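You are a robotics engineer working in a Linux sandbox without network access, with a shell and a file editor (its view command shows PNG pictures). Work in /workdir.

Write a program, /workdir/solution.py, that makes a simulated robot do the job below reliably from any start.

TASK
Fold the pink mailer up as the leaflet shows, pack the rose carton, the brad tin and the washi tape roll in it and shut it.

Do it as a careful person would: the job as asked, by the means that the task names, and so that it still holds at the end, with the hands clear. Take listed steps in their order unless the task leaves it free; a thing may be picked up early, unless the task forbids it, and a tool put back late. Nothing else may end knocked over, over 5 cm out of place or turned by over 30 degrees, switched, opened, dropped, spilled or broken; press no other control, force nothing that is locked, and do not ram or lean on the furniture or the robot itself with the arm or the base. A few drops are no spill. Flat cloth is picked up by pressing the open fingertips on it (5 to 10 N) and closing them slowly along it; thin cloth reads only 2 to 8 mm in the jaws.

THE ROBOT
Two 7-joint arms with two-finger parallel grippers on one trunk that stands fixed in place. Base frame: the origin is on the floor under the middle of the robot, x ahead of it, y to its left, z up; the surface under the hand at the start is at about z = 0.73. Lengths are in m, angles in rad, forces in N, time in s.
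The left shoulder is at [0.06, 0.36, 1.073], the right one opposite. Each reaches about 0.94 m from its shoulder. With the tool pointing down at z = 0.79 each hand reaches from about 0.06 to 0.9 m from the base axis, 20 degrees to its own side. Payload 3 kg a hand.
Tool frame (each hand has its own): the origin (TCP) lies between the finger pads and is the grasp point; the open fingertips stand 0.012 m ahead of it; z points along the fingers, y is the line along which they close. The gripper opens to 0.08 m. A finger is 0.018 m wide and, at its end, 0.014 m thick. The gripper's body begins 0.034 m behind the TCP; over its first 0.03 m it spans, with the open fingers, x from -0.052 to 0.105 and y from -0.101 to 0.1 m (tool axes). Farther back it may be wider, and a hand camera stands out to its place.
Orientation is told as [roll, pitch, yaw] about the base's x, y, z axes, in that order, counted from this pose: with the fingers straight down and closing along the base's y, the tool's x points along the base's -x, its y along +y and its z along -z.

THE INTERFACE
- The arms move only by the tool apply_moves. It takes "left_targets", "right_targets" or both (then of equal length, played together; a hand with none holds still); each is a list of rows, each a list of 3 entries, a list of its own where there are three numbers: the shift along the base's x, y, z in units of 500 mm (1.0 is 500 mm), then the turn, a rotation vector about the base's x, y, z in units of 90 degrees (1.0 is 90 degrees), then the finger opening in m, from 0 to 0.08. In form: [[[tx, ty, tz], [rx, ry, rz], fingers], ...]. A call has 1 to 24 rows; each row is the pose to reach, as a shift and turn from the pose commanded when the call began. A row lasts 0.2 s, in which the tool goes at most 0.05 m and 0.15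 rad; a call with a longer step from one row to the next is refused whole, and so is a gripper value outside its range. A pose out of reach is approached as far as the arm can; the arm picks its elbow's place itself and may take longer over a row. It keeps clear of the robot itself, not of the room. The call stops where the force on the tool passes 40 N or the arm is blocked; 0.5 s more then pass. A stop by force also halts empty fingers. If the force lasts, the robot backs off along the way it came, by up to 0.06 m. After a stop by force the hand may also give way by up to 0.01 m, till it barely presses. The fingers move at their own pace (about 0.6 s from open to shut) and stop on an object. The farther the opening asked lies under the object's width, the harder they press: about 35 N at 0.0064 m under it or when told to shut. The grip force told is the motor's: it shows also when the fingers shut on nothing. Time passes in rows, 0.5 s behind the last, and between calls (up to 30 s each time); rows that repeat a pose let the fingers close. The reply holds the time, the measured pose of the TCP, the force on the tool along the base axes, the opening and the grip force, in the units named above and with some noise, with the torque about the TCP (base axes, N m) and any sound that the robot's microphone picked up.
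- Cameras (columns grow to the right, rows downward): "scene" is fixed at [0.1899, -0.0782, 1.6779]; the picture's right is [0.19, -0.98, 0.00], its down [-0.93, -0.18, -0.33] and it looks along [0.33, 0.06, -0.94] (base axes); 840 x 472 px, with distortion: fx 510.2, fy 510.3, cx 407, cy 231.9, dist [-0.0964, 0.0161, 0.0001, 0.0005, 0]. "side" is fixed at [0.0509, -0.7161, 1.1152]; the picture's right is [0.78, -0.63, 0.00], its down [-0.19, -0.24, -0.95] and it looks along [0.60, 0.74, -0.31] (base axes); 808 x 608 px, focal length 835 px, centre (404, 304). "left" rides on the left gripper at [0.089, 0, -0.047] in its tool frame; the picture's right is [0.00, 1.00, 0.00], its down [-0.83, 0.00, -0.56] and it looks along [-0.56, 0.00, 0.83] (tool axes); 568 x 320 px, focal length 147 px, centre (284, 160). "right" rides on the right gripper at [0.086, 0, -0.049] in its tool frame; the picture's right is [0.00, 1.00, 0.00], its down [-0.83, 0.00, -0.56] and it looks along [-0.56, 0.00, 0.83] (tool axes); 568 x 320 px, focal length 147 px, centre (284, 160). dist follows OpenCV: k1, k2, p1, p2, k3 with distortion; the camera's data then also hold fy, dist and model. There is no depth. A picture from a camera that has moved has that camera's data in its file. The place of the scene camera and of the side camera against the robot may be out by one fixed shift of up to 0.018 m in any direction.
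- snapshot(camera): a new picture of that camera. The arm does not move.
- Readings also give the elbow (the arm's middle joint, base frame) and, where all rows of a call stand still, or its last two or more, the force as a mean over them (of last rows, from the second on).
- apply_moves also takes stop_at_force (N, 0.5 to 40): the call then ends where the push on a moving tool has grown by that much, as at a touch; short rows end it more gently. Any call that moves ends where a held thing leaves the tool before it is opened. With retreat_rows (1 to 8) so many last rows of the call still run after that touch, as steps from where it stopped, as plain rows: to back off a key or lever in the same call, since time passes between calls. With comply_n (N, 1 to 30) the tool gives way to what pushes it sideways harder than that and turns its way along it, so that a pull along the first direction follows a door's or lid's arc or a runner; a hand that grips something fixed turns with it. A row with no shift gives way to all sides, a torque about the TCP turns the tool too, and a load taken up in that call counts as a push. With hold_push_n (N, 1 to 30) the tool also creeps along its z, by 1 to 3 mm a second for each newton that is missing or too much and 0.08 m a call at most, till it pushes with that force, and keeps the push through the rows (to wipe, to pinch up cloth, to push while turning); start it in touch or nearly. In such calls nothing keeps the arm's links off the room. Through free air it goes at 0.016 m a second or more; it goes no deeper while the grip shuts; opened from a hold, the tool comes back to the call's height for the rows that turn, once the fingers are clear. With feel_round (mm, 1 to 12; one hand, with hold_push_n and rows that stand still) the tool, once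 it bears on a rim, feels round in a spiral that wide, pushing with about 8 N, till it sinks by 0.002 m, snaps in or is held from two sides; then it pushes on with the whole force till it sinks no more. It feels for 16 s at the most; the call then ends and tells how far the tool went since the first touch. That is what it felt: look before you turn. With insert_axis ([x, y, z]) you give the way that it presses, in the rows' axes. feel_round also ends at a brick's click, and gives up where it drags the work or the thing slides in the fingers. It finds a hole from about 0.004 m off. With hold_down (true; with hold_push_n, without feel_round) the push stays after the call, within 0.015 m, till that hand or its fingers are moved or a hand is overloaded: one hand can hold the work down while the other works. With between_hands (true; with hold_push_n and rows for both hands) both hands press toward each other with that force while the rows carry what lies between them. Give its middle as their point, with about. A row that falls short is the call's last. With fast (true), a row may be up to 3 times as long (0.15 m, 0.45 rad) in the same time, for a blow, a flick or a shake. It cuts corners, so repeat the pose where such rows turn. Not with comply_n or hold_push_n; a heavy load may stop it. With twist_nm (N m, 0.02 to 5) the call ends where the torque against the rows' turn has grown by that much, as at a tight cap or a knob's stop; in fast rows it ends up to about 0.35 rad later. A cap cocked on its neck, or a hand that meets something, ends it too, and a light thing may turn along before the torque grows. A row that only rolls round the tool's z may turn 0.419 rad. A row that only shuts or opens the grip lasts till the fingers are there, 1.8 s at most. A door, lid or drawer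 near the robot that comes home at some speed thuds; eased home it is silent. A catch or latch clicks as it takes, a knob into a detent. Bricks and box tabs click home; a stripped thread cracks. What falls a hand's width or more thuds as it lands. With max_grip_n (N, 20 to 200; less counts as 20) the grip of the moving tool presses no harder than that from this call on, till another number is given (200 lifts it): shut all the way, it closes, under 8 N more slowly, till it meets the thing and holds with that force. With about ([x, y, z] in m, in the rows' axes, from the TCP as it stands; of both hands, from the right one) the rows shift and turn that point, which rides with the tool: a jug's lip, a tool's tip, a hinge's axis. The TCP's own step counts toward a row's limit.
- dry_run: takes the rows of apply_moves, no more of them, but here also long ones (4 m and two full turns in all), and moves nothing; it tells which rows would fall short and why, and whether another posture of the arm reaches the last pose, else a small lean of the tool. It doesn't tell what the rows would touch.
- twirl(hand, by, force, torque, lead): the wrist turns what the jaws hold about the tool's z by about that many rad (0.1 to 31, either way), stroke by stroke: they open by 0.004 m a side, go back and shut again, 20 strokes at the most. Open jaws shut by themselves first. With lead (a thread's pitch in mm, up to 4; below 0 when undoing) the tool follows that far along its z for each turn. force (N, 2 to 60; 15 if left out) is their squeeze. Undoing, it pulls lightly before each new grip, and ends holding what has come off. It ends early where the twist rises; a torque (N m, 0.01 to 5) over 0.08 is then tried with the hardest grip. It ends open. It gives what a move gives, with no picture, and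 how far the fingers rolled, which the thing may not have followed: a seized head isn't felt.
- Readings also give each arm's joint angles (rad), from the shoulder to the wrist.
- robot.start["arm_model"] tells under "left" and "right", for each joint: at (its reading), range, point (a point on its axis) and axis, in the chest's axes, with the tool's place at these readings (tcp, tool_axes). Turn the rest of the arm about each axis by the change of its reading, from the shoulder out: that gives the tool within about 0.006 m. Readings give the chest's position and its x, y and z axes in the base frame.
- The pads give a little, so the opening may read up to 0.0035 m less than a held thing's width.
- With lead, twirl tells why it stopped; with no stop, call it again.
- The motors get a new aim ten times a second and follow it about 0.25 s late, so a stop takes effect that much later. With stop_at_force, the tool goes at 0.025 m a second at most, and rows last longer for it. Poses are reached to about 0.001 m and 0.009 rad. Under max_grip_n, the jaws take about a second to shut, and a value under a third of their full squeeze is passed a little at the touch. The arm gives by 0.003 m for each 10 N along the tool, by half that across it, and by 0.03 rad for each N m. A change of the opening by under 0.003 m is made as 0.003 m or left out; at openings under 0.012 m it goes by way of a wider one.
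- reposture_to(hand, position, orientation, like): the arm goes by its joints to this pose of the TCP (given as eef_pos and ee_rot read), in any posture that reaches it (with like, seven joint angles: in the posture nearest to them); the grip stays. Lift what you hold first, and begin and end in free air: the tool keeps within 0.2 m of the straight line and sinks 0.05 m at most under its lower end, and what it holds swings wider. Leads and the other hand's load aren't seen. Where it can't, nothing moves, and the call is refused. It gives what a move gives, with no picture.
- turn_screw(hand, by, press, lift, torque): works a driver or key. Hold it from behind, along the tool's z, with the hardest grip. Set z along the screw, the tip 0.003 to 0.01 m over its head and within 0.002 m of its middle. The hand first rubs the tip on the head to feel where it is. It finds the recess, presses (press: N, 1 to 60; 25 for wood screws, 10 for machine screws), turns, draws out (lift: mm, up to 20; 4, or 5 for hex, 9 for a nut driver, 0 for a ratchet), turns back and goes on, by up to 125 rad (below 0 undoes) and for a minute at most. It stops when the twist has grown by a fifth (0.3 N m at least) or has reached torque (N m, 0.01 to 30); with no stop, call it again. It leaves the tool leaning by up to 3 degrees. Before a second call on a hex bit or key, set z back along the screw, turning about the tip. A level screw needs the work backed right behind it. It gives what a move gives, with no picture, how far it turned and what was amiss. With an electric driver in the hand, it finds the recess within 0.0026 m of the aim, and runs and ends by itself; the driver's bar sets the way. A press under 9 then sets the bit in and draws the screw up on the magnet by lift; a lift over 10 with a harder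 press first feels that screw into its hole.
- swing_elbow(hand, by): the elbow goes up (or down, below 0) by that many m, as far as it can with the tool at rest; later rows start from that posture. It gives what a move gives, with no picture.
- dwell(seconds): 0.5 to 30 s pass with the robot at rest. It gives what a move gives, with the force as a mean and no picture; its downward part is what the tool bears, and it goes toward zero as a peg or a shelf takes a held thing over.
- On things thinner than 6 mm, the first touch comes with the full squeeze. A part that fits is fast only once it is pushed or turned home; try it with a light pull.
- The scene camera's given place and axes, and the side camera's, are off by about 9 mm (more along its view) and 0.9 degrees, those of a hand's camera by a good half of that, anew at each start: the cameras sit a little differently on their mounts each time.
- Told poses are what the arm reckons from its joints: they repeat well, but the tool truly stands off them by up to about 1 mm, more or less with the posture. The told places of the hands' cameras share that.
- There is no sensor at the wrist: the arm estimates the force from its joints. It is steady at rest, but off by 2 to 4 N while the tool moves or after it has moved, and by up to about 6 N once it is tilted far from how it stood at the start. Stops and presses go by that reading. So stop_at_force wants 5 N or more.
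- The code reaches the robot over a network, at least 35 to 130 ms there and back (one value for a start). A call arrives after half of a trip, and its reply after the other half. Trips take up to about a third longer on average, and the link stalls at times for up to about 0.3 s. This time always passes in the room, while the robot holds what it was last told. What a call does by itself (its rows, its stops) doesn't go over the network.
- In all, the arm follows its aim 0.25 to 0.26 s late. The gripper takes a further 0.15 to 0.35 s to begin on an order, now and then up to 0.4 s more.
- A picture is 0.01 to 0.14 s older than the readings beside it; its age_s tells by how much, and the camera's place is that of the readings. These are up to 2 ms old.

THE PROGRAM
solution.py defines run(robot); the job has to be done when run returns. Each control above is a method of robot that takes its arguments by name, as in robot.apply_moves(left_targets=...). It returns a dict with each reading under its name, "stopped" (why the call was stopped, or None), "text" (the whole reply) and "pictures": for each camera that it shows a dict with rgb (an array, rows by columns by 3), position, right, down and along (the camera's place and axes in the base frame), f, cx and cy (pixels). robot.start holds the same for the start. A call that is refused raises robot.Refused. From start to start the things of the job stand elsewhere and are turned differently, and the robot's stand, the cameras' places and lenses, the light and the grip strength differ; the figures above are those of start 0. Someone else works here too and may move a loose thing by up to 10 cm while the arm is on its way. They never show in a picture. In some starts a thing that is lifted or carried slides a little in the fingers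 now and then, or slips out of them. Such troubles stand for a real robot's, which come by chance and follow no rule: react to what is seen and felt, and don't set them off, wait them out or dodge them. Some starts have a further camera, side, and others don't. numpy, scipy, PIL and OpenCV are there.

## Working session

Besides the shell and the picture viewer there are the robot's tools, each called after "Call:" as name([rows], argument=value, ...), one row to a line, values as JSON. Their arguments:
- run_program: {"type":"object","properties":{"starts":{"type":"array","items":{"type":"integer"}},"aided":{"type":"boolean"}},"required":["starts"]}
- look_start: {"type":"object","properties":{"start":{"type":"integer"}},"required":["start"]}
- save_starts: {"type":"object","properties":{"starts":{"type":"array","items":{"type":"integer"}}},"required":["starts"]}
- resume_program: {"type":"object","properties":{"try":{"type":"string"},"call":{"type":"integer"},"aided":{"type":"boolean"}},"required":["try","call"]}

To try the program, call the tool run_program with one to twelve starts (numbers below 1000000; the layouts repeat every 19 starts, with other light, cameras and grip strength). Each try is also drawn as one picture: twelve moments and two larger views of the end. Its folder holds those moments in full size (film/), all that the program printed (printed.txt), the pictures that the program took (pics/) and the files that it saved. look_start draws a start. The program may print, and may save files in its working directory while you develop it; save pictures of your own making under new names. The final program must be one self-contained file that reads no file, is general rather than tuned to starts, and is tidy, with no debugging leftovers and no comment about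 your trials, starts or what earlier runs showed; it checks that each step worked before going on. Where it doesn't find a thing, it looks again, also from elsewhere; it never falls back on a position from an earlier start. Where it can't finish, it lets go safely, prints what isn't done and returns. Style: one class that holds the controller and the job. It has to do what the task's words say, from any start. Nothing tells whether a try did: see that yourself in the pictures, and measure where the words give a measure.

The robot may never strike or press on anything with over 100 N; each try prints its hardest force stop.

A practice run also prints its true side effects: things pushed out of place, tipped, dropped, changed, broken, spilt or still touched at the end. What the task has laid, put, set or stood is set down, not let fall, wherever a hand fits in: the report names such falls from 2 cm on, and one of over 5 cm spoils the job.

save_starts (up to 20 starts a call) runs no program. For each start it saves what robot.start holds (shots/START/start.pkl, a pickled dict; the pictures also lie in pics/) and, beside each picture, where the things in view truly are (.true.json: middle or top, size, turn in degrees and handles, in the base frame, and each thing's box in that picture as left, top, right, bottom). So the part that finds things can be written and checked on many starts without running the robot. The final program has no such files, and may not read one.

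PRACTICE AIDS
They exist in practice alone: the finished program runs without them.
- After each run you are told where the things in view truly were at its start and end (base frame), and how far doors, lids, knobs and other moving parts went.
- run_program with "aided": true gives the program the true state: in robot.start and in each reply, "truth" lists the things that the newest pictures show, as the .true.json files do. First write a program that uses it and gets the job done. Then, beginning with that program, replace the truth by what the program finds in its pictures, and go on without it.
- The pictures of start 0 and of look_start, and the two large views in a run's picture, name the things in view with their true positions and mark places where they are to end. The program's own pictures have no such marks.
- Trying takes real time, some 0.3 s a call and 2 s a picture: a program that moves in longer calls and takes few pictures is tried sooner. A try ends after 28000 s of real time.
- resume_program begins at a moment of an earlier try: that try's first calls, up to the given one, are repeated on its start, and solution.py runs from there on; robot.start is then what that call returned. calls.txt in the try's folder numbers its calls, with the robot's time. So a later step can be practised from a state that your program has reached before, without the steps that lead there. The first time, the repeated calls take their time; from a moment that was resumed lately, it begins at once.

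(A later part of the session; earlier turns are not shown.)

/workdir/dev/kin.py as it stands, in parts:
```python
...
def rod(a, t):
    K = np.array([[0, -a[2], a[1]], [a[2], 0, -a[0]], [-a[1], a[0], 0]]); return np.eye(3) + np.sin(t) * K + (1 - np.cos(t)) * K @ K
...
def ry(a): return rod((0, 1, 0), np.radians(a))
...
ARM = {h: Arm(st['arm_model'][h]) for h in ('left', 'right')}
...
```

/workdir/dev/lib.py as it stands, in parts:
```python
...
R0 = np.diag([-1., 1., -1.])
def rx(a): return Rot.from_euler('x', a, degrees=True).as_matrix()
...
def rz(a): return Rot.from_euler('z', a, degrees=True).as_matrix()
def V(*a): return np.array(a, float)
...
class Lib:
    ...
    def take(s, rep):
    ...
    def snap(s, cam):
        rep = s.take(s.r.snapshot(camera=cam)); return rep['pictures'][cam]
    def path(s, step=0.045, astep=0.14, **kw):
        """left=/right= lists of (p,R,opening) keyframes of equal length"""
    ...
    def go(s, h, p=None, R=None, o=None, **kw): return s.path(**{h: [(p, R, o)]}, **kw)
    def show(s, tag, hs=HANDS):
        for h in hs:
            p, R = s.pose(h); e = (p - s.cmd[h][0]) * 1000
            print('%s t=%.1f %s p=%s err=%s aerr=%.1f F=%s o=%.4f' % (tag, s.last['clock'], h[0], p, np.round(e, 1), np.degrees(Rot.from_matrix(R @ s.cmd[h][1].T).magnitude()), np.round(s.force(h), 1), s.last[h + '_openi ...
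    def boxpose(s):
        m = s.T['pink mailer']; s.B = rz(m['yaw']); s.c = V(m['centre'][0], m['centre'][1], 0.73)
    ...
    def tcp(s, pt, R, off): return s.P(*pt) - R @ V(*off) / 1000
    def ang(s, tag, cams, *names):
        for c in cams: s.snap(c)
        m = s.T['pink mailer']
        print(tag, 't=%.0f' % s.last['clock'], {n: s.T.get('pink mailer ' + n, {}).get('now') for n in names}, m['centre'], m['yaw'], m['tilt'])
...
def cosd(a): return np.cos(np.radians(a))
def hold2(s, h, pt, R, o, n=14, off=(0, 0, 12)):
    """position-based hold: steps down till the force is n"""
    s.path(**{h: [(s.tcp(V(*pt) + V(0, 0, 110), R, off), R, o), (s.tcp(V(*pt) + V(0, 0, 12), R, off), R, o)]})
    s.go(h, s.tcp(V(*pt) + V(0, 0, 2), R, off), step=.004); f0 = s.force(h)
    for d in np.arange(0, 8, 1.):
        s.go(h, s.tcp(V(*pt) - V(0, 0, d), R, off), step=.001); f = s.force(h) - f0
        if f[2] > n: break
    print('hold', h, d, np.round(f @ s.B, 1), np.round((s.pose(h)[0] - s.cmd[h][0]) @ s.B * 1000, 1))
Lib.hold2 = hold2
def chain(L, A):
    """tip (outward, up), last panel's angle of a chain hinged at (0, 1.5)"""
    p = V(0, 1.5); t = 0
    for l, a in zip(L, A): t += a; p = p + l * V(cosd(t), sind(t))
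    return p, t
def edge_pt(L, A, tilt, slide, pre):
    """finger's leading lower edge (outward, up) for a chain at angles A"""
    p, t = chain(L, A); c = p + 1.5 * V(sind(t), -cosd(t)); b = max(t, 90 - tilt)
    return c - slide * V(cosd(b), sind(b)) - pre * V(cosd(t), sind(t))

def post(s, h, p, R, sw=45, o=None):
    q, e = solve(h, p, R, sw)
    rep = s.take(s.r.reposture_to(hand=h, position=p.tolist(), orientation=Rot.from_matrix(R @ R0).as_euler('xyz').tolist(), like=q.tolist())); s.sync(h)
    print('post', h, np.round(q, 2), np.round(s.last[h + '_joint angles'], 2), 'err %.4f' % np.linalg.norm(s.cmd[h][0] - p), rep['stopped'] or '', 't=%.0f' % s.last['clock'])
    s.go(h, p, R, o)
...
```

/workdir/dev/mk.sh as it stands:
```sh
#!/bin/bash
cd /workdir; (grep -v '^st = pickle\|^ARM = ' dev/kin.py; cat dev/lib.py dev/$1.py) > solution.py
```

Call:
run_program(starts=[13], aided=true)

```text
start 13: the program ran to its end; ended at 130 s after 95 calls; force stops 4, the hardest at 82 N; side effects: swap box right inner is still touched; picture: runs/015_start13/film.png
truly, at the start (base frame, m): pink mailer middle [0.475, -0.059, 0.731], turned -173.0 degrees; rose carton middle [0.489, 0.405, 0.746], turned -5.0 degrees; pink mailer inside top [0.476, -0.063, 0.733], turned -173.0 degrees; brad tin middle [0.471, 0.317, 0.746], turned -11.0 degrees; washi tape roll middle [0.454, 0.229, 0.746], turned -11.0 degrees; small project board middle [0.471, 0.317, 0.733], turned -11.0 degrees; pink mailer right outer wall middle [0.366, -0.072, 0.731], turned to -0.0 degrees (shut 90.0, open 0.0); pink mailer right front ear middle [0.365, 0.005, 0.731], turned to -0.0 degrees (shut 90.0, open 0.0); pink mailer right wall top middle [0.336, -0.076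, 0.731], turned to -0.0 degrees (shut 90.0, open 0.0); pink mailer front wall middle [0.466, 0.018, 0.731], turned to 0.0 degrees (shut 90.0, open 0.0); pink mailer right back ear middle [0.383, -0.147, 0.731], turned to 0.0 degrees (shut 90.0, open 0.0); pink mailer right inner wall middle [0.307, -0.079, 0.731], turned to -0.0 degrees (shut 90.0, open 0.0); pink mailer back wall middle [0.484, -0.137, 0.731], turned to -0.0 degrees (shut 90.0, open 0.0); pink mailer left outer wall middle [0.584, -0.046, 0.731], turned to -0.0 degrees (shut 90.0, open 0.0); pink mailer left front ear middle [0.568, 0.029, 0.731], turned to -0.0 degrees (shut 90.0, open 0.0); pink mailer right lid wing middle [0.403, -0.224, 0.731], turned to 0.0 degrees (shut 90.0, open 0.0)
truly, at the end (base frame, m): pink mailer middle [0.477, -0.062, 0.732], turned -173.0 degrees; rose carton middle [0.489, 0.405, 0.746], turned -5.0 degrees; pink mailer inside top [0.478, -0.066, 0.733], turned -173.0 degrees; brad tin middle [0.471, 0.317, 0.746], turned -11.0 degrees; washi tape roll middle [0.454, 0.229, 0.746], turned -11.0 degrees; pink mailer right wall top middle [0.339, -0.08, 0.731], turned to -0.0 degrees (shut 90.0, open 0.0); pink mailer right inner wall middle [0.31, -0.084, 0.731], turned to 0.0 degrees (shut 90.0, open 0.0); pink mailer right outer wall middle [0.368, -0.076, 0.732], turned to -0.0 degrees (shut 90.0, open 0.0); pink mailer right front ear middle [0.368, -0.012, 0.753], turned to -0.0 degrees (shut 90.0, open 0.0); pink mailer right back ear middle [0.386, -0.151, 0.732], turned to 0.0 degrees (shut 90.0, open 0.0); pink mailer front wall middle [0.469, 0.002, 0.754], turned to 59.9 degrees (shut 90.0, open 0.0); pink mailer lid middle [0.497, -0.216, 0.732],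 turned to 0.0 degrees (shut 90.0, open 0.0); pink mailer tuck flap middle [0.506, -0.288, 0.732], turned to -0.0 degrees (shut 90.0, open 0.0); pink mailer right lid wing middle [0.406, -0.228, 0.732], turned to 0.0 degrees (shut 90.0, open 0.0); pink mailer back wall middle [0.487, -0.14, 0.732], turned to -0.0 degrees (shut 90.0, open 0.0); pink mailer left lid wing middle [0.587, -0.205, 0.732], turned to 0.0 degrees (shut 90.0, open 0.0)
truly, parts that move: pink mailer right outer wall turns from 90 (shut) to 0 (open) degrees: -0 at the start, -0 to 0.5 on the way, -0 at the end; pink mailer right front ear turns from 90 (shut) to 0 (open) degrees: -0 at the start, -0 to -0 on the way, -0 at the end; pink mailer right wall top turns from 90 (shut) to 0 (open) degrees: -0 at the start, -0.1 to -0 on the way, -0 at the end; pink mailer front wall turns from 90 (shut) to 0 (open) degrees: 0 at the start, 0 to 115.6 on the way, 59.9 at the end; pink mailer right back ear turns from 90 (shut) to 0 (open) degrees: 0 at the start, 0 to 0 on the way, 0 at the end; pink mailer right inner wall turns from 90 (shut) to 0 (open) degrees: -0 at the start, -0 to 0.2 on the way, 0 at the end; pink mailer back wall turns from 90 (shut) to 0 (open) degrees: -0 at the start, -0 to 2.6 on the way, -0 at the end; pink mailer left outer wall turns from 90 (shut) to 0 (open) degrees: -0 at the start, -0 to 0.5 on the way, 0.5 at the end
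.72  1.92] [ 0.03  0.37  1.01  2.37 -0.96  0.69  1.91] err 0.0006  t=80
post right [-1.62  0.79  1.45  2.58 -1.17  0.88 -2.5 ] [-1.62  0.78  1.45  2.58 -1.16  0.86 -2.51] err 0.0005  t=84
hold left 4.0 [ 0.8 -5.  15.6] [-0.2 -0.4  5.5]
   STOP stopped in row 3 (right hand): the force on the tool passed its limit at 82 N (the readings are from after the stop); the commanded pose is now the measured one
   STOP stopped in row 5 (right hand): the force on the tool passed its limit at 44 N (the readings are from after the stop); the commanded pose is now the measured one
   STOP stopped in row 10 (right hand): the force on the tool passed its limit at 43 N (the readings are from after the stop); the commanded pose is now the measured one
pre [-1.555   2.1052 -1.1   ]
   STOP stopped in row 2 (right hand): the force on the tool passed its limit at 53 N (the readings are from after the stop); the commanded pose is now the measured one
4 t=100 {'back wall': 0.0, 'lid': 0.0, 'tuck flap': -0.0, 'right outer wall': 0.0, 'right wall top': -0.1} [0.476, -0.061, 0.731] -173.0 0
12 t=103 {'back wall': 0.0, 'lid': 0.0, 'tuck flap': -0.0, 'right outer wall': 0.0, 'right wall top': -0.1} [0.477, -0.061, 0.732] -173.0 0
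30 t=105 {'back wall': -0.0, 'lid': 0.0, 'tuck flap': -0.0, 'right outer wall': 0.0, 'right wall top': -0.1} [0.477, -0.061, 0.732] -173.0 0
50 t=108 {'back wall': -0.0, 'lid': 0.0, 'tuck flap': -0.0, 'right outer wall': 0.0, 'right wall top': -0.1} [0.477, -0.061, 0.732] -173.0 0
rel t=110 {'back wall': -0.0, 'lid': 0.0, 'tuck flap': -0.0, 'right outer wall': 0.0, 'right wall top': -0.1} [0.476, -0.062, 0.732] -173.0 0
40 t=114 {'back wall': -0.0, 'lid': 0.0, 'tuck flap': -0.0, 'right outer wall': -0.0, 'right wall top': -0.0} [0.477, -0.062, 0.732] -173.0 0
65 t=118 {'back wall': -0.0, 'lid': 0.0, 'tuck flap': -0.0, 'right outer wall': -0.0, 'right wall top': -0.0} [0.477, -0.062, 0.732] -173.0 0
100 t=120 {'back wall': -0.0, 'lid': 0.0, 'tuck flap': -0.0, 'right outer wall': 0.0, 'right wall top': -0.0} [0.477, -0.062, 0.732] -173.0 0
rel t=123 {'back wall': -0.0, 'lid': 0.0, 'tuck flap': -0.0, 'right outer wall': 0.0, 'right wall top': -0.0} [0.477, -0.062, 0.732] -173.0 0
115 t=127 {'back wall': -0.0, 'lid': 0.0, 'tuck flap': -0.0, 'right outer wall': -0.0, 'right wall top': -0.0} [0.477, -0.062, 0.732] -173.0 0
rel t=130 {'back wall': -0.0, 'lid': 0.0, 'tuck flap': -0.0, 'right outer wall': -0.0, 'right wall top': -0.0} [0.477, -0.062, 0.732] -173.0 0
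```

```bash
cd /workdir; head -26 runs/015_start13/printed.txt | cut -c1-200;  ls runs/015_start13/film; python3 -c "
import cv2,numpy as np,glob
f=sorted(glob.glob('runs/015_start13/film/*.png')); cv2.imwrite('v/a.png',np.hstack([cv2.imread(f[8]),cv2.imread(f[9])]))"
```

```text
post left [-1.04  0.79  1.49  2.48 -1.07  0.94  1.36] [-1.04  0.83  1.5   2.48 -1.1   0.97  1.39] err 0.0003  t=3
post right [-1.07  0.8   1.39  2.46 -0.91  0.69 -0.69] [-1.06  0.77  1.39  2.46 -0.88  0.67 -0.71] err 0.0001  t=8
hold right 5.0 [ 2.4  2.2 16. ] [ 0.2 -0.1  6.2]
pre [-0.066  -9.5632  3.3   ] [47, 39]
10 t=24 {'front wall': 6.0} [0.475, -0.059, 0.731] -173.0 0
    [ 1.0275 -4.7607 -3.6   ]
30 t=26 {'front wall': 16.0} [0.475, -0.059, 0.734] -173.0 3
    [-0.7886 -8.064  -4.4   ]
52 t=28 {'front wall': 47.3} [0.476, -0.06, 0.731] -173.0 0
    [ 0.89   -9.9829 -0.2   ]
rel t=30 {'front wall': 19.2} [0.476, -0.06, 0.731] -173.0 0
40 t=33 {'front wall': 38.1} [0.476, -0.06, 0.732] -173.0 0
    [-0.6286 -1.8371 -3.4   ]
60 t=35 {'front wall': 57.5} [0.476, -0.06, 0.732] -173.0 1
    [-1.7273 -4.221  -4.4   ]
90 t=38 {'front wall': 87.1} [0.476, -0.06, 0.732] -173.0 0
    [ 1.1772 -5.1821 -3.3   ]
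rel t=40 {'front wall': 43.8} [0.476, -0.06, 0.731] -173.0 0
110 t=45 {'front wall': 109.1} [0.476, -0.06, 0.731] -173.0 0
    [ 0.3414 -2.9637 -3.8   ]
rel t=47 {'front wall': 64.8} [0.476, -0.06, 0.731] -173.0 0
118 t=51 {'front wall': 115.6} [0.476, -0.06, 0.731] -173.0 0
    [ 2.384  -6.8415 -1.5   ]
rel t=53 {'front wall': 72.5} [0.476, -0.06, 0.731] -173.0 0
rel20 t=74 {'front wall': 72.5} [0.476, -0.06, 0.731] -173.0 0
post left [-0.02  0.4   1.06  2.36 -0.99  0.72  1.92] [ 0.03  0.37  1.01  2.37 -0.96  0.69  1.91] err 0.0006  t=80
00_0s.png
01_13s.png
02_19s.png
03_33s.png
04_45s.png
05_51s.png
06_81s.png
07_86s.png
08_99s.png
09_112s.png
10_118s.png
11_130s.png
```

View /workdir/v/a.png

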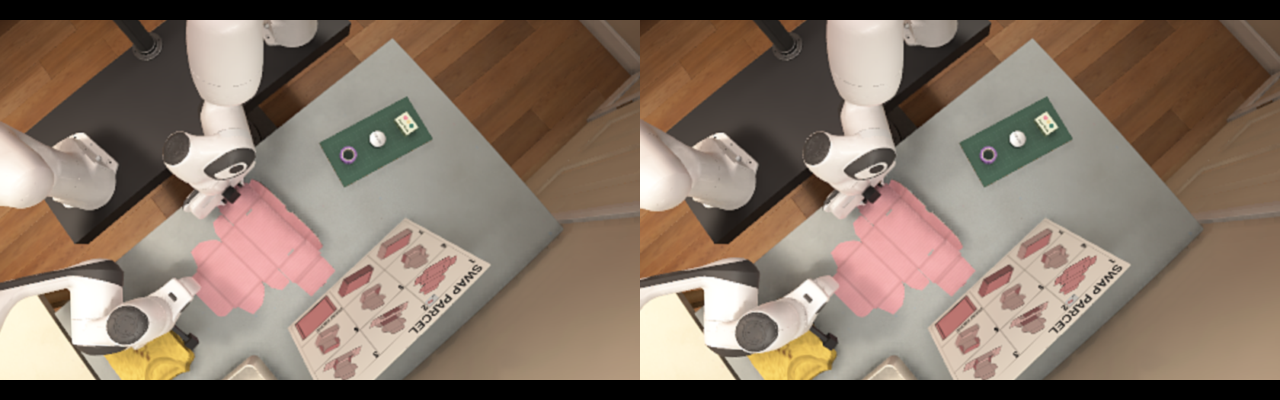

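```bash
cd /workdir; grep -n "" runs/015_start13/calls.txt | sed -n 22,32p; cat >> dev/lib.py <<'EOF'
def stroke(s, h, key, a0, a1, d=3): return s.path(**{h: [key(a) for a in np.linspace(a0, a1, int(abs(a1 - a0) / d) + 2)[1:]]})
def resumed(robot):
    robot.start.update({k: v for k, v in robot.dwell(seconds=.5).items() if k != 'pictures'}); s = Lib(robot); s.snap('scene'); s.snap('left'); s.boxpose(); return s
EOF
cat > dev/e8.py <<'EOF'
def run(robot):
    s = resumed(robot); B = s.B; h = 'left'; X = 25; off = (0, -54, 12); N = ('front wall', 'back wall')
    RL = lambda t: B @ rx(t) @ rz(180) @ R0
    def at(u, z, tilt=-1.5): R = RL(tilt); return (s.tcp((X, -51.5 - u, z), R, off), R, 0.08)
    def k2(a):
        tilt = np.interp(a, [20, 50, 90, 130, 170], [0, 8, 15, 0, -10])
        return at(*edge_pt([52.5], [a], tilt, np.interp(a, [20, 65], [13, 9]), 0), tilt)
    stroke(s, h, k2, 60, 25, 6); s.ang('rel60', [h], *N)
    stroke(s, h, k2, 25, 60, 6); s.ang('60', [h], *N); s.take(s.r.dwell(seconds=20)); s.ang('60 held', [h], *N); stroke(s, h, k2, 60, 25, 6); s.ang('rel', [h], *N)
    s.take(s.r.dwell(seconds=20)); s.ang('rel 20s', [h], *N); a0 = 25
    for a in (90, 90, 110):
        stroke(s, h, k2, a0, a, 5); s.ang(str(a), [h], *N); a0 = a * .5 - 8; stroke(s, h, k2, a, a0, 8); s.ang('rel', [h], *N)
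    s.go('right', s.cmd['right'][0] + V(0, 0, .03))
    s.hold2('right', (10, 125, 3), B @ rx(-15) @ rz(-90) @ R0, 0.08, n=14, off=(8, 0, 11.5))
    for a in (125, 140, 155, 168):
        stroke(s, h, k2, a0, a, 5); s.ang(str(a), [h], *N); s.show('', [h]); a0 = a * .5 - 8; stroke(s, h, k2, a, a0, 8); s.ang('rel', [h], *N)
    s.take(s.r.dwell(seconds=30)); s.ang('rel 30s', [h], *N)
EOF
dev/mk.sh e8
```

```text
22:22 28.4 s snapshot
23:23 29.6 s apply_moves
24:24 29.7 s snapshot
25:25 30.9 s apply_moves
26:26 32.9 s apply_moves
27:27 33.0 s snapshot
28:28 35.0 s apply_moves
29:29 35.1 s snapshot
30:30 38.0 s apply_moves
31:31 38.0 s snapshot
32:32 39.9 s apply_moves
```

Call:
resume_program(try="015_start13", call=28, aided=true)

```text
start 13: the program ran to its end; ended at 169 s after 50 calls; force stops 1, the hardest at 45 N; side effects: swap box lid is still touched; picture: runs/016_start13/film.png
truly, at the start (base frame, m): pink mailer middle [0.475, -0.059, 0.731], turned -173.0 degrees; rose carton middle [0.489, 0.405, 0.746], turned -5.0 degrees; pink mailer inside top [0.476, -0.063, 0.733], turned -173.0 degrees; brad tin middle [0.471, 0.317, 0.746], turned -11.0 degrees; washi tape roll middle [0.454, 0.229, 0.746], turned -11.0 degrees; small project board middle [0.471, 0.317, 0.733], turned -11.0 degrees; pink mailer right outer wall middle [0.366, -0.072, 0.731], turned to -0.0 degrees (shut 90.0, open 0.0); pink mailer right front ear middle [0.365, 0.005, 0.731], turned to -0.0 degrees (shut 90.0, open 0.0); pink mailer right wall top middle [0.336, -0.076, 0.731], turned to -0.0 degrees (shut 90.0, open 0.0); pink mailer front wall middle [0.466, 0.018, 0.731], turned to 0.0 degrees (shut 90.0, open 0.0); pink mailer right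 back ear middle [0.383, -0.147, 0.731], turned to 0.0 degrees (shut 90.0, open 0.0); pink mailer right inner wall middle [0.307, -0.079, 0.731], turned to -0.0 degrees (shut 90.0, open 0.0); pink mailer back wall middle [0.484, -0.137, 0.731], turned to -0.0 degrees (shut 90.0, open 0.0); pink mailer left outer wall middle [0.584, -0.046, 0.731], turned to -0.0 degrees (shut 90.0, open 0.0); pink mailer left front ear middle [0.568, 0.029, 0.731], turned to -0.0 degrees (shut 90.0, open 0.0); pink mailer right lid wing middle [0.403, -0.224, 0.731], turned to 0.0 degrees (shut 90.0, open 0.0)
truly, at the end (base frame, m): pink mailer middle [0.477, -0.063, 0.732], turned -173.0 degrees; rose carton middle [0.489, 0.405, 0.746], turned -5.0 degrees; pink mailer inside top [0.477, -0.067, 0.733], turned -173.0 degrees; brad tin middle [0.471, 0.317, 0.746], turned -11.0 degrees; washi tape roll middle [0.454, 0.229, 0.746], turned -11.0 degrees; pink mailer back wall middle [0.486, -0.141, 0.732], turned to -0.0 degrees (shut 90.0, open 0.0); pink mailer lid middle [0.496, -0.217, 0.731], turned to 0.0 degrees (shut 90.0, open 0.0); pink mailer front wall middle [0.47, -0.008, 0.757], turned to 81.7 degrees (shut 90.0, open 0.0); pink mailer right lid wing middle [0.405, -0.228, 0.732], turned to 0.1 degrees (shut 90.0, open 0.0); pink mailer right front ear middle [0.369, -0.019, 0.756], turned to -4.3 degrees (shut 90.0, open 0.0); pink mailer right back ear middle [0.385, -0.152, 0.732], turned to 0.2 degrees (shut 90.0, open 0.0); pink mailer left lid wing middle [0.586, -0.206, 0.732], turned to 0.1 degrees (shut 90.0, open 0.0); pink mailer tuck flap middle [0.505, -0.289, 0.732], turned to 0.0 degrees (shut 90.0, open 0.0); pink mailer left back ear middle [0.588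, -0.127, 0.732], turned to 0.1 degrees (shut 90.0, open 0.0); pink mailer left front ear middle [0.571, 0.006, 0.756], turned to -4.3 degrees (shut 90.0, open 0.0); pink mailer right outer wall middle [0.368, -0.077, 0.732], turned to 0.0 degrees (shut 90.0, open 0.0)
truly, parts that move: pink mailer right outer wall turns from 90 (shut) to 0 (open) degrees: -0 at the start, -0 to 0.5 on the way, 0 at the end; pink mailer right front ear turns from 90 (shut) to 0 (open) degrees: -0 at the start, -14.3 to -0 on the way, -4.3 at the end; pink mailer right wall top turns from 90 (shut) to 0 (open) degrees: -0 at the start, -0 to -0 on the way, -0 at the end; pink mailer front wall turns from 90 (shut) to 0 (open) degrees: 0 at the start, 0 to 143.5 on the way, 81.7 at the end; pink mailer right back ear turns from 90 (shut) to 0 (open) degrees: 0 at the start, 0 to 0.2 on the way, 0.2 at the end; pink mailer right inner wall turns from 90 (shut) to 0 (open) degrees: -0 at the start, -0 to -0 on the way, -0 at the end; pink mailer back wall turns from 90 (shut) to 0 (open) degrees: -0 at the start, -0 to 2.6 on the way, -0 at the end; pink mailer left outer wall turns from 90 (shut) to 0 (open) degrees: -0 at the start, -0 to 0.5 on the way, 0.5 at the end
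rel60 t=38 {'front wall': 24.0, 'back wall': 0.3} [0.476, -0.06, 0.731] -173.0 0
60 t=40 {'front wall': 59.0, 'back wall': 0.7} [0.476, -0.06, 0.732] -173.0 1
60 held t=61 {'front wall': 59.1, 'back wall': 0.6} [0.476, -0.06, 0.732] -173.0 1
rel t=63 {'front wall': 24.1, 'back wall': 0.2} [0.476, -0.06, 0.731] -173.0 0
rel 20s t=84 {'front wall': 24.1, 'back wall': 0.2} [0.476, -0.06, 0.731] -173.0 0
90 t=87 {'front wall': 89.2, 'back wall': 0.5} [0.476, -0.06, 0.732] -173.0 0
rel t=89 {'front wall': 43.2, 'back wall': 0.3} [0.476, -0.06, 0.731] -173.0 0
90 t=92 {'front wall': 90.7, 'back wall': 0.3} [0.476, -0.06, 0.731] -173.0 0
rel t=94 {'front wall': 46.2, 'back wall': 0.3} [0.476, -0.06, 0.731] -173.0 0
110 t=98 {'front wall': 106.2, 'back wall': 0.2} [0.476, -0.061, 0.731] -173.0 0
rel t=100 {'front wall': 53.3, 'back wall': 0.2} [0.476, -0.061, 0.731] -173.0 0
hold right 3.0 [ 2.6  1.  14.8] [ 0.2 -1.3  3.8]
125 t=112 {'front wall': 124.4, 'back wall': 1.5} [0.476, -0.061, 0.733] -173.0 2
 t=112.4 l p=[0.4411 0.0186 0.7796] err=[-0.1  0.1  1.4] aerr=0.3 F=[ 2.   3.8 -1.3] o=0.0794
rel t=115 {'front wall': 62.7, 'back wall': 0.3} [0.476, -0.061, 0.732] -173.0 0
140 t=119 {'front wall': 137.4, 'back wall': 0.1} [0.476, -0.061, 0.732] -173.0 0
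 t=119.2 l p=[0.4418 0.0105 0.7766] err=[-0.5  1.5  1.6] aerr=0.4 F=[-1.2  8.8 -0.7] o=0.0790
rel t=122 {'front wall': 71.4, 'back wall': 0.1} [0.476, -0.061, 0.732] -173.0 0
155 t=127 {'front wall': 143.5, 'back wall': -0.0} [0.476, -0.061, 0.731] -173.0 0
 t=126.6 l p=[0.4428 0.0051 0.7755] err=[-0.5  3.5  6.4] aerr=0.8 F=[-3.8 18.9 16.8] o=0.0770
rel t=130 {'front wall': 77.9, 'back wall': -0.0} [0.476, -0.061, 0.732] -173.0 0
   STOP stopped in row 20 (left hand): the force on the tool passed its limit at 45 N (the readings are from after the stop); the commanded pose is now the measured one
168 t=135 {'front wall': 143.3, 'back wall': -0.0} [0.478, -0.065, 0.731] -173.0 0
 t=134.6 l p=[ 0.4448 -0.0004  0.7765] err=[0. 0. 0.] aerr=0.0 F=[3.3 4.6 5.6] o=0.0794
rel t=138 {'front wall': 81.7, 'back wall': -0.0} [0.477, -0.063, 0.732] -173.0 0
rel 30s t=168 {'front wall': 81.7, 'back wall': -0.0} [0.477, -0.063, 0.732] -173.0 0
```

```bash
cd /workdir
cat > dev/model.py <<'EOF'
import numpy as np, cv2, sys
sys.path.insert(0, '/workdir/dev')
from kin import rod, rx, ry, rz, R0
def V(*a): return np.array(a, float)
def mir(P, sx=1, sy=1): return [(x * sx, y * sy) for x, y in P]
EAR = [(80, 53.5), (125, 54), (125, 87.5), (102, 102.5), (80, 102.5)]
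WING = [(72, 108), (85, 112), (97, 120), (107, 132), (114, 150), (114, 182), (72, 198)]
PAN = {'base': (None, None, None, [(-83.2, -51.5), (83.2, -51.5), (83.2, 51.5), (-83.2, 51.5)]),
       'front': ('base', (0, -51.5), (0, -1), [(-80, -51.5), (-80, -104), (80, -104), (80, -51.5)]),
       'back': ('base', (0, 51.5), (0, 1), [(-80, 51.5), (-80, 104.4), (80, 104.4), (80, 51.5)]),
       'lid': ('back', (0, 104.4), (0, 1), [(-72, 104.4), (-72, 204), (72, 204), (72, 104.4)]),
       'tuck': ('lid', (0, 204), (0, 1), [(-69, 204), (-69, 232), (-63, 245), (-50, 250), (50, 250), (63, 245), (69, 232), (69, 204)])}
for n, g in (('L', -1), ('R', 1)):
    PAN['fear' + n] = ('front', (80 * g, 0), (g, 0), mir(EAR, g, -1)); PAN['bear' + n] = ('back', (80 * g, 0), (g, 0), mir(EAR, g))
    PAN['wing' + n] = ('lid', (72 * g, 0), (g, 0), mir(WING, g))
    PAN['outer' + n] = ('base', (83.2 * g, 0), (g, 0), mir([(83.2, -50), (136.2, -50), (136.2, 50), (83.2, 50)], g))
    PAN['top' + n] = ('outer' + n, (136.2 * g, 0), (g, 0), mir([(136.2, -49), (143, -48), (143, 48), (136.2, 49)], g))
    PAN['inner' + n] = ('top' + n, (143 * g, 0), (g, 0), mir([(143, -47.5), (194, -45.5), (194, -8), (197, -8), (197, 8), (194, 8), (194, 45.5), (143, 47.5)], g))
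def frames(A):
    F = {}
    for n, (par, o, d, _) in PAN.items():
        if par is None: F[n] = (np.eye(3), np.zeros(3)); continue
        Q = rod(np.cross(V(*d, 0), V(0, 0, 1)), np.radians(A.get(n, 0))); p = V(*o, 1.5); R, t = F[par]; F[n] = (R @ Q, t + R @ (p - Q @ p))
    return F
def samples(poly, d=3.):
    P = np.array(poly, float); out = []
    for a, b in zip(P, np.roll(P, -1, 0)): n = int(np.linalg.norm(b - a) / 1.5) + 1; out += [a + (b - a) * k / n for k in range(n)]
    c = P.astype(np.float32)
    out += [(x, y) for x in np.arange(P[:, 0].min(), P[:, 0].max(), d) for y in np.arange(P[:, 1].min(), P[:, 1].max(), d) if cv2.pointPolygonTest(c, (float(x), float(y)), False) > 0]
    return np.c_[np.array(out), np.full(len(out), 1.5)]
SAM = {n: samples(p[3]) for n, p in PAN.items()}
def cloud(A): return {n: SAM[n] @ R.T + t for n, (R, t) in frames(A).items()}
def parts(o):
    """boxes in the tool frame, mm"""
    P = {'body': ((-20, -101, -54), (20, 101, -34)), 'body2': ((-32, -103, -100), (32, 103, -50)), 'block': ((-56, -20, -108), (-30, 20, -56)),
         'cam': ((78, -18, -75), (112, 18, -39)), 'brk': ((30, -12, -90), (85, 12, -56)), 'wrist': ((-45, -45, -260), (45, 45, -100))}
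    for n, g in (('+', 1), ('-', -1)):
        for k, (t, z0, z1, w) in enumerate(((14, -6, 12, 9), (20, -16, -6, 9.5), (26, -34, -16, 10.5))):
            y = sorted((g * o / 2, g * (o / 2 + t))); P['f' + n + str(k)] = ((-w, y[0], z0), (w, y[1], z1))
    return {n: (V(*a), V(*b)) for n, (a, b) in P.items()}
def sdf(P, a, b): q = np.abs(P - (a + b) / 2) - (b - a) / 2; return np.linalg.norm(np.maximum(q, 0), axis=1) + np.minimum(q.max(1), 0)
def corners(a, b, n=2): g = [np.linspace(a[i], b[i], n) for i in range(3)]; return np.stack(np.meshgrid(*g), -1).reshape(-1, 3)
def gaps(p, R, o, A, others=()):
    out = {}; C = cloud(A) if isinstance(A, dict) and 'base' not in A else A; H = parts(o)
    for n, P in C.items():
        Q = (P - p) @ R
        for m, (a, b) in H.items(): k = (m[:2] if m[0] == 'f' else m, n); out[k] = min(out.get(k, 1e9), sdf(Q, a, b).min() - 1.5)
    for m, (a, b) in H.items():
        k = (m[:2] if m[0] == 'f' else m, 'table'); out[k] = min(out.get(k, 1e9), (corners(a, b) @ R.T + p)[:, 2].min())
    for p2, R2, o2 in others:
        Q = (np.vstack([corners(a, b, 8) for a, b in parts(o2).values()]) @ R2.T + p2 - p) @ R
        for m, (a, b) in H.items(): k = (m[:2] if m[0] == 'f' else m, 'hand'); out[k] = min(out.get(k, 1e9), sdf(Q, a, b).min())
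    return out
def report(g, lim=8): return ' '.join('%s/%s %.0f' % (*k, v) for k, v in sorted(g.items(), key=lambda kv: kv[1]) if v < lim)
def draw(items, fn, sc=1.3):
    """items: list of (A, [(p,R,o)...]); three views each"""
    rows = []
    for A, hands in items:
        row = []
        for ax in ((0, 1), (0, 2), (1, 2)):
            im = np.full((int(300 * sc), int(400 * sc), 3), 255, np.uint8); c = V(200, 150 if ax == (0, 1) else 280)
            px = lambda P: np.round((P[:, ax] * [1, -1] + c) * sc).astype(np.int32)
            for n, (R, t) in frames(A).items(): P = np.c_[np.array(PAN[n][3]), np.full(len(PAN[n][3]), 1.5)] @ R.T + t; cv2.polylines(im, [px(P)], True, (80, 80, 220), 1, cv2.LINE_AA)
            for p, R, o in hands:
                for m, (a, b) in parts(o).items(): cv2.polylines(im, [cv2.convexHull(px(corners(a, b) @ R.T + p))], True, (0, 0, 0) if m[0] == 'f' else (150, 150, 150), 1, cv2.LINE_AA)
            row.append(im)
        rows.append(np.hstack(row))
    cv2.imwrite(fn, np.vstack(rows))
EOF
cat > dev/t2.py <<'EOF'
from model import *
sind=lambda a:np.sin(np.radians(a)); cosd=lambda a:np.cos(np.radians(a))
# back ear, right side (X>0). hand: wide axis Y, camera outward (+X): R = rz(180)@R0 -> tool x=+X, tool y=-Y ; far finger (+Y) is tool y<0
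def key(e,w):
    r=np.interp(e,[0,60,135],[36,33,30]); h=np.interp(e,[0,60,135],[26,26,30])
    Rf,t=frames({'back':w,'bearR':e})['bearR']; c=Rf@V(80+r,51.5+h,0)+t
    psi=np.interp(e,[0,15,75,135],[0,0,75,85]); tilt=np.interp(e,[0,30,75,100,135],[30,28,10,8,12]); o=np.interp(e,[0,75,110],[60,60,20])
    R=rz(-psi)@ry(tilt)@rz(180)@R0
    n=Rf@V(0,0,1); nl=n@R
    # support point of the far finger's tip in direction n
    a,b=parts(o)['f-0']; s=np.where(nl>0,b,a); s[2]=12; s[0]=9*np.clip(nl[0]*4,-1,1)
    return c-R@s,R,o
items=[]
for e in (0,15,30,45,60,75,90,105,120,135):
    w=np.interp(e,[0,20,60,90,135],[74,80,80,74,64]); k=key(e,w); A={'front':74,'back':w,'bearR':e}
    print(e,np.round(k[0]),report(gaps(*k,A),10))
    if e in (0,45,135): items.append((A,[k]))
draw(items,'/workdir/v/a.png',.9)
EOF
cd dev; python3 t2.py
```

```text
0 [126.  30.  34.] f-/bearR -3 body2/wingR 9
15 [128.  19.  35.] f-/bearR -1 body2/wingR 10
30 [114.   8.  36.] f-/bearR -0
45 [95.  4. 40.] f-/bearR -1
60 [76.  7. 43.] f-/bearR -1
75 [62. 17. 46.] f-/bearR -1 block/lid 9 block/wingR 9
90 [63. 15. 47.] f-/bearR -0
105 [63. 19. 49.] f-/bearR 1
120 [58. 25. 49.] f-/bearR 0 f+/bearR 8
135 [51. 33. 48.] f-/bearR 0 f+/bearR 6
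```

View /workdir/v/a.png

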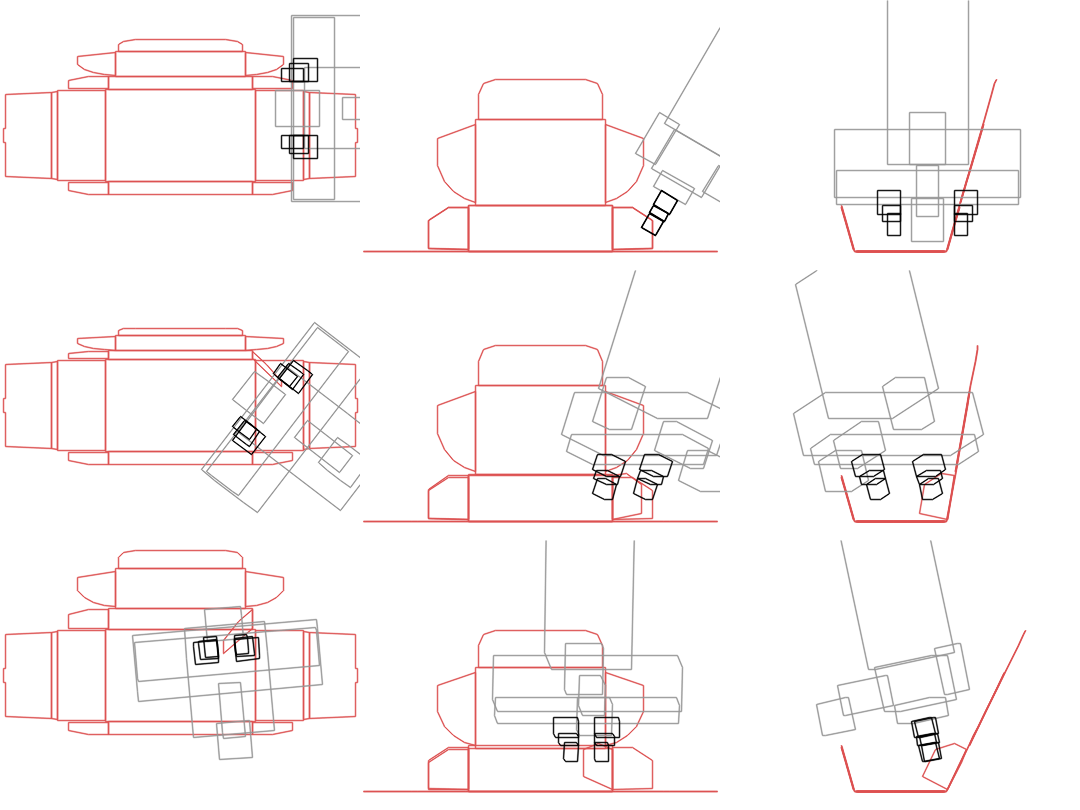

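```bash
cd /workdir; python3 - <<'EOF'
m=open('dev/model.py').read()
a=m.index('def mir('); b=m.index('def samples(')
open('dev/geo.py','w').write(m[a:b])
EOF
cat > dev/mk.sh <<'EOF'
#!/bin/bash
cd /workdir; (grep -v '^st = pickle\|^ARM = ' dev/kin.py; cat dev/lib.py dev/geo.py dev/stages.py dev/$1.py) > solution.py
EOF
cat > dev/stages.py <<'EOF'
I = np.interp
def kf(s, pt, R, off, o): R = s.B @ R; return (s.tcp(pt, R, off), R, o)
def front(s):
    B = s.B; h = 'left'; N = ('front wall',); X = 45
    s.post('left', s.P(X, -170, 140), B @ rz(180) @ R0, 35); s.post('right', s.P(-10, 70, 140), B @ rx(-15) @ rz(-90) @ R0)
    s.hold2('right', (-12, 27, 3), B @ rx(-15) @ rz(-90) @ R0, 0.08, n=18, off=(8, 0, 11.5))
    def at(u, z): return kf(s, (X, -51.5 - u, z), rx(-1) @ rz(180) @ R0, (0, -29, 12), .03)
    def k1(a): return at(50 * cosd(a) + 1.7 * sind(a), 1.5 + 50 * sind(a) - 1.7 * cosd(a))
    s.go(h, *at(70, 120)); s.go(h, *at(60, 20)); s.go(h, *at(60, -.2), step=.004); s.go(h, *k1(0), step=.002)
    stroke(s, h, k1, 0, 52); s.path(left=[at(48, 47), at(70, 50)]); s.ang('rel', [h], *N)
    def at2(u, z, t=0): return kf(s, (X - 10, -51.5 - u, z), rx(t) @ rz(90) @ R0, (-9, 0, 12), .03)
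    def k2(a): t = I(a, [25, 60, 90, 140], [0, 15, 22, 22]); return at2(*edge_pt([52.5], [a], t, I(a, [15, 65, 140], [9, 10, 7]), 0), t)
    s.path(left=[at2(75, 50), at2(62, 20)]); s.go(h, *at2(58, 5), step=.005); s.go(h, *k2(15), step=.004)
    stroke(s, h, k2, 15, 143, 4); s.ang('max', [h], *N); s.show(''); stroke(s, h, k2, 143, 60, 8); s.ang('rel', [h], *N)
    s.go(h, *at2(50, 130)); s.go('right', s.cmd['right'][0] + V(0, 0, .1))
def back(s):
    s.snap('scene'); s.boxpose(); B = s.B; h = 'right'; X = 35; L = [53, 99.6, 46]
    Rh = B @ ry(15) @ rz(180) @ R0
    s.post(h, s.P(X, 270, 130), B @ R0); s.post('left', s.P(170, -5, 150), Rh, 15)
    s.hold2('left', (154, 0, 3), Rh, 0.066, n=18, off=(8, 0, 11.5))
    def at(u, z): return kf(s, (X, 51.5 + u, z), R0, (0, -14, 12), 0.)
    def curl(a): e = min(a, 20 + .38 * (a - 20)); return [a, .8 * e, .28 * e]
    def k1(a): return at(*edge_pt(L, curl(a), 0, 0, 2))
    s.go(h, *at(206, 70)); s.go(h, *at(206, -.2), step=.005); s.go(h, *k1(0), step=.002)
    N = ('back wall', 'lid', 'tuck flap', 'right outer wall', 'right wall top'); a0 = 0
    for a in (12, 42):
        stroke(s, h, k1, a0, a, 1 if a < 13 else 2); a0 = a; s.ang(str(a), ['left', 'scene'], *N)
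    s.path(right=[at(150, 165), at(225, 140)]); s.ang('rel', ['scene'], *N)
    def at2(u, z, t): return kf(s, (X, 51.5 + u, z), rx(-t) @ rz(-90) @ R0, (-9, 0, 12), .02)
    s.path(right=[at2(225, 130, 10), at2(215, 60, 12)]); s.go(h, *at2(207, 25, 12), step=.005)
    for seg in ([(190, 28, 14), (178, 50, 24), (160, 76, 36)], [(130, 98, 46), (95, 104, 50)], [(60, 102, 48), (30, 96, 40)], [(10, 80, 36), (2, 46, 35)]):
        s.path(right=[at2(*k) for k in seg], step=.008); s.ang(str(seg[-1]), ['left', 'scene'], *N)
    def k2(a): return at2(*edge_pt([44], [a], 35, 0, 0), I(a, [90, 140], [35, 25]))
    stroke(s, h, k2, 90, 143, 4); s.ang('max', ['left', 'scene'], *N); s.show(''); stroke(s, h, k2, 143, 85, 8); s.path(right=[at2(30, 45, 35), at2(100, 70, 35)], step=.015); s.ang('rel', ['left', 'scene'], *N)
    s.go(h, *at2(150, 150, 10)); s.go('left', s.cmd['left'][0] + V(0, 0, .02), step=.01); s.go('left', s.cmd['left'][0] + V(0, 0, .12))
EOF
cat > dev/e9.py <<'EOF'
def run(robot):
    s = Lib(robot); s.boxpose(); front(s); back(s)
EOF
cat > dev/t3.py <<'EOF'
from model import *
sind=lambda a:np.sin(np.radians(a)); cosd=lambda a:np.cos(np.radians(a)); I=np.interp
src=open('lib.py').read(); exec(src[src.index('def chain('):src.index('def post(')])
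def kf(pt,R,off,o): return (V(*pt)-R@V(*off),R,o)
H=kf((-12,27,3),rx(-15)@rz(-90)@R0,(8,0,11.5),80); X=45
for a in (0,30,52):
    k=kf((X,-51.5-(50*cosd(a)+1.7*sind(a)),1.5+50*sind(a)-1.7*cosd(a)),rx(-1)@rz(180)@R0,(0,-29,12),30); print(a,report(gaps(*k,{'front':a},[H]),15))
for a in (15,40,90,120,143):
    t=I(a,[25,60,90,140],[0,15,22,22]); u,z=edge_pt([52.5],[a],t,I(a,[15,65,140],[9,10,7]),0); k=kf((X-10,-51.5-u,z),rx(t)@rz(90)@R0,(-9,0,12),30); print(a,report(gaps(*k,{'front':a},[H]),15),'|',report(gaps(*H,{'front':a}),0))
H=kf((154,0,3),ry(15)@rz(180)@R0,(8,0,11.5),66)
for a in (60,90,115,143):
    A={'front':74,'back':a,'lid':5}; print(a,report(gaps(*H,A),12))
    if a>=90:
        u,z=edge_pt([44],[a],35,0,0); k=kf((35,51.5+u,z),rx(-I(a,[90,140],[35,25]))@rz(-90)@R0,(-9,0,12),20); print('   ',report(gaps(*k,A,[H]),15))
EOF
cd dev; python3 t3.py; ./mk.sh e9
```

```text
0 f-/front -3 f-/table -0 f+/table 1 body2/hand 10
30 f-/front -3 body2/hand 6
52 f-/front -2 body2/hand 5
15 f+/front -1 f-/front -1 f+/table 5 f-/table 5 f-/fearR 11 | f+/base -0 f-/base -0
40 f+/front -0 f-/front -0 f-/fearR 12 | f+/base -0 f-/base -0
90 f+/front -0 f-/front -0 f-/fearR 14 | f+/base -0 f-/base -0
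120 f+/front 0 f-/front 0 block/hand 8 f-/fearR 15 | f+/base -0 f-/base -0
143 f+/front 0 f-/front 0 body2/hand 5 block/hand 7 body/hand 8 f-/fearR 15 | f+/base -0 f-/base -0
60 f-/innerR -1 f+/innerR -1 f-/table 2 f+/table 2 f+/topR 2 f-/topR 2 f+/outerR 4 f-/outerR 4
90 f-/innerR -1 f+/innerR -1 f-/table 2 f+/table 2 f+/topR 2 f-/topR 2 f+/outerR 4 f-/outerR 4 f-/bearR 12
    body/hand -4 body2/hand -1 f-/back 0 f+/back 0 f-/lid 5 f+/lid 5 block/lid 7 f+/wingR 12
115 block/wingR -5 f-/innerR -1 f+/innerR -1 f-/table 2 f+/table 2 f+/topR 2 f-/topR 2 f+/outerR 4 f-/outerR 4 f-/bearR 11
    body2/hand -3 body/hand -3 f-/back 0 f+/back 0 f-/lid 7 f+/lid 7
143 f-/innerR -1 f+/innerR -1 f-/table 2 f+/table 2 f+/topR 2 f-/topR 2 f+/outerR 4 f-/outerR 4 f-/bearR 11
    body2/hand -6 body/hand -5 f-/back 0 f+/back 0 f-/lid 8 f+/lid 8
```

```bash
cd /workdir/dev; python3 - <<'EOF'
s=open('stages.py').read()
s=s.replace("(-12, 27, 3), B @ rx(-15)","(-15, 29, 3), B @ rx(-17)").replace("Rh = B @ ry(15)","Rh = B @ ry(18)").replace("(154, 0, 3)","(160, 0, 3)")
s=s.replace("def at2(u, z, t): return kf(s, (X, 51.5","def at2(u, z, t): return kf(s, (18, 51.5")
open('stages.py','w').write(s)
EOF
./mk.sh e9
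```

```text
(no output)
```

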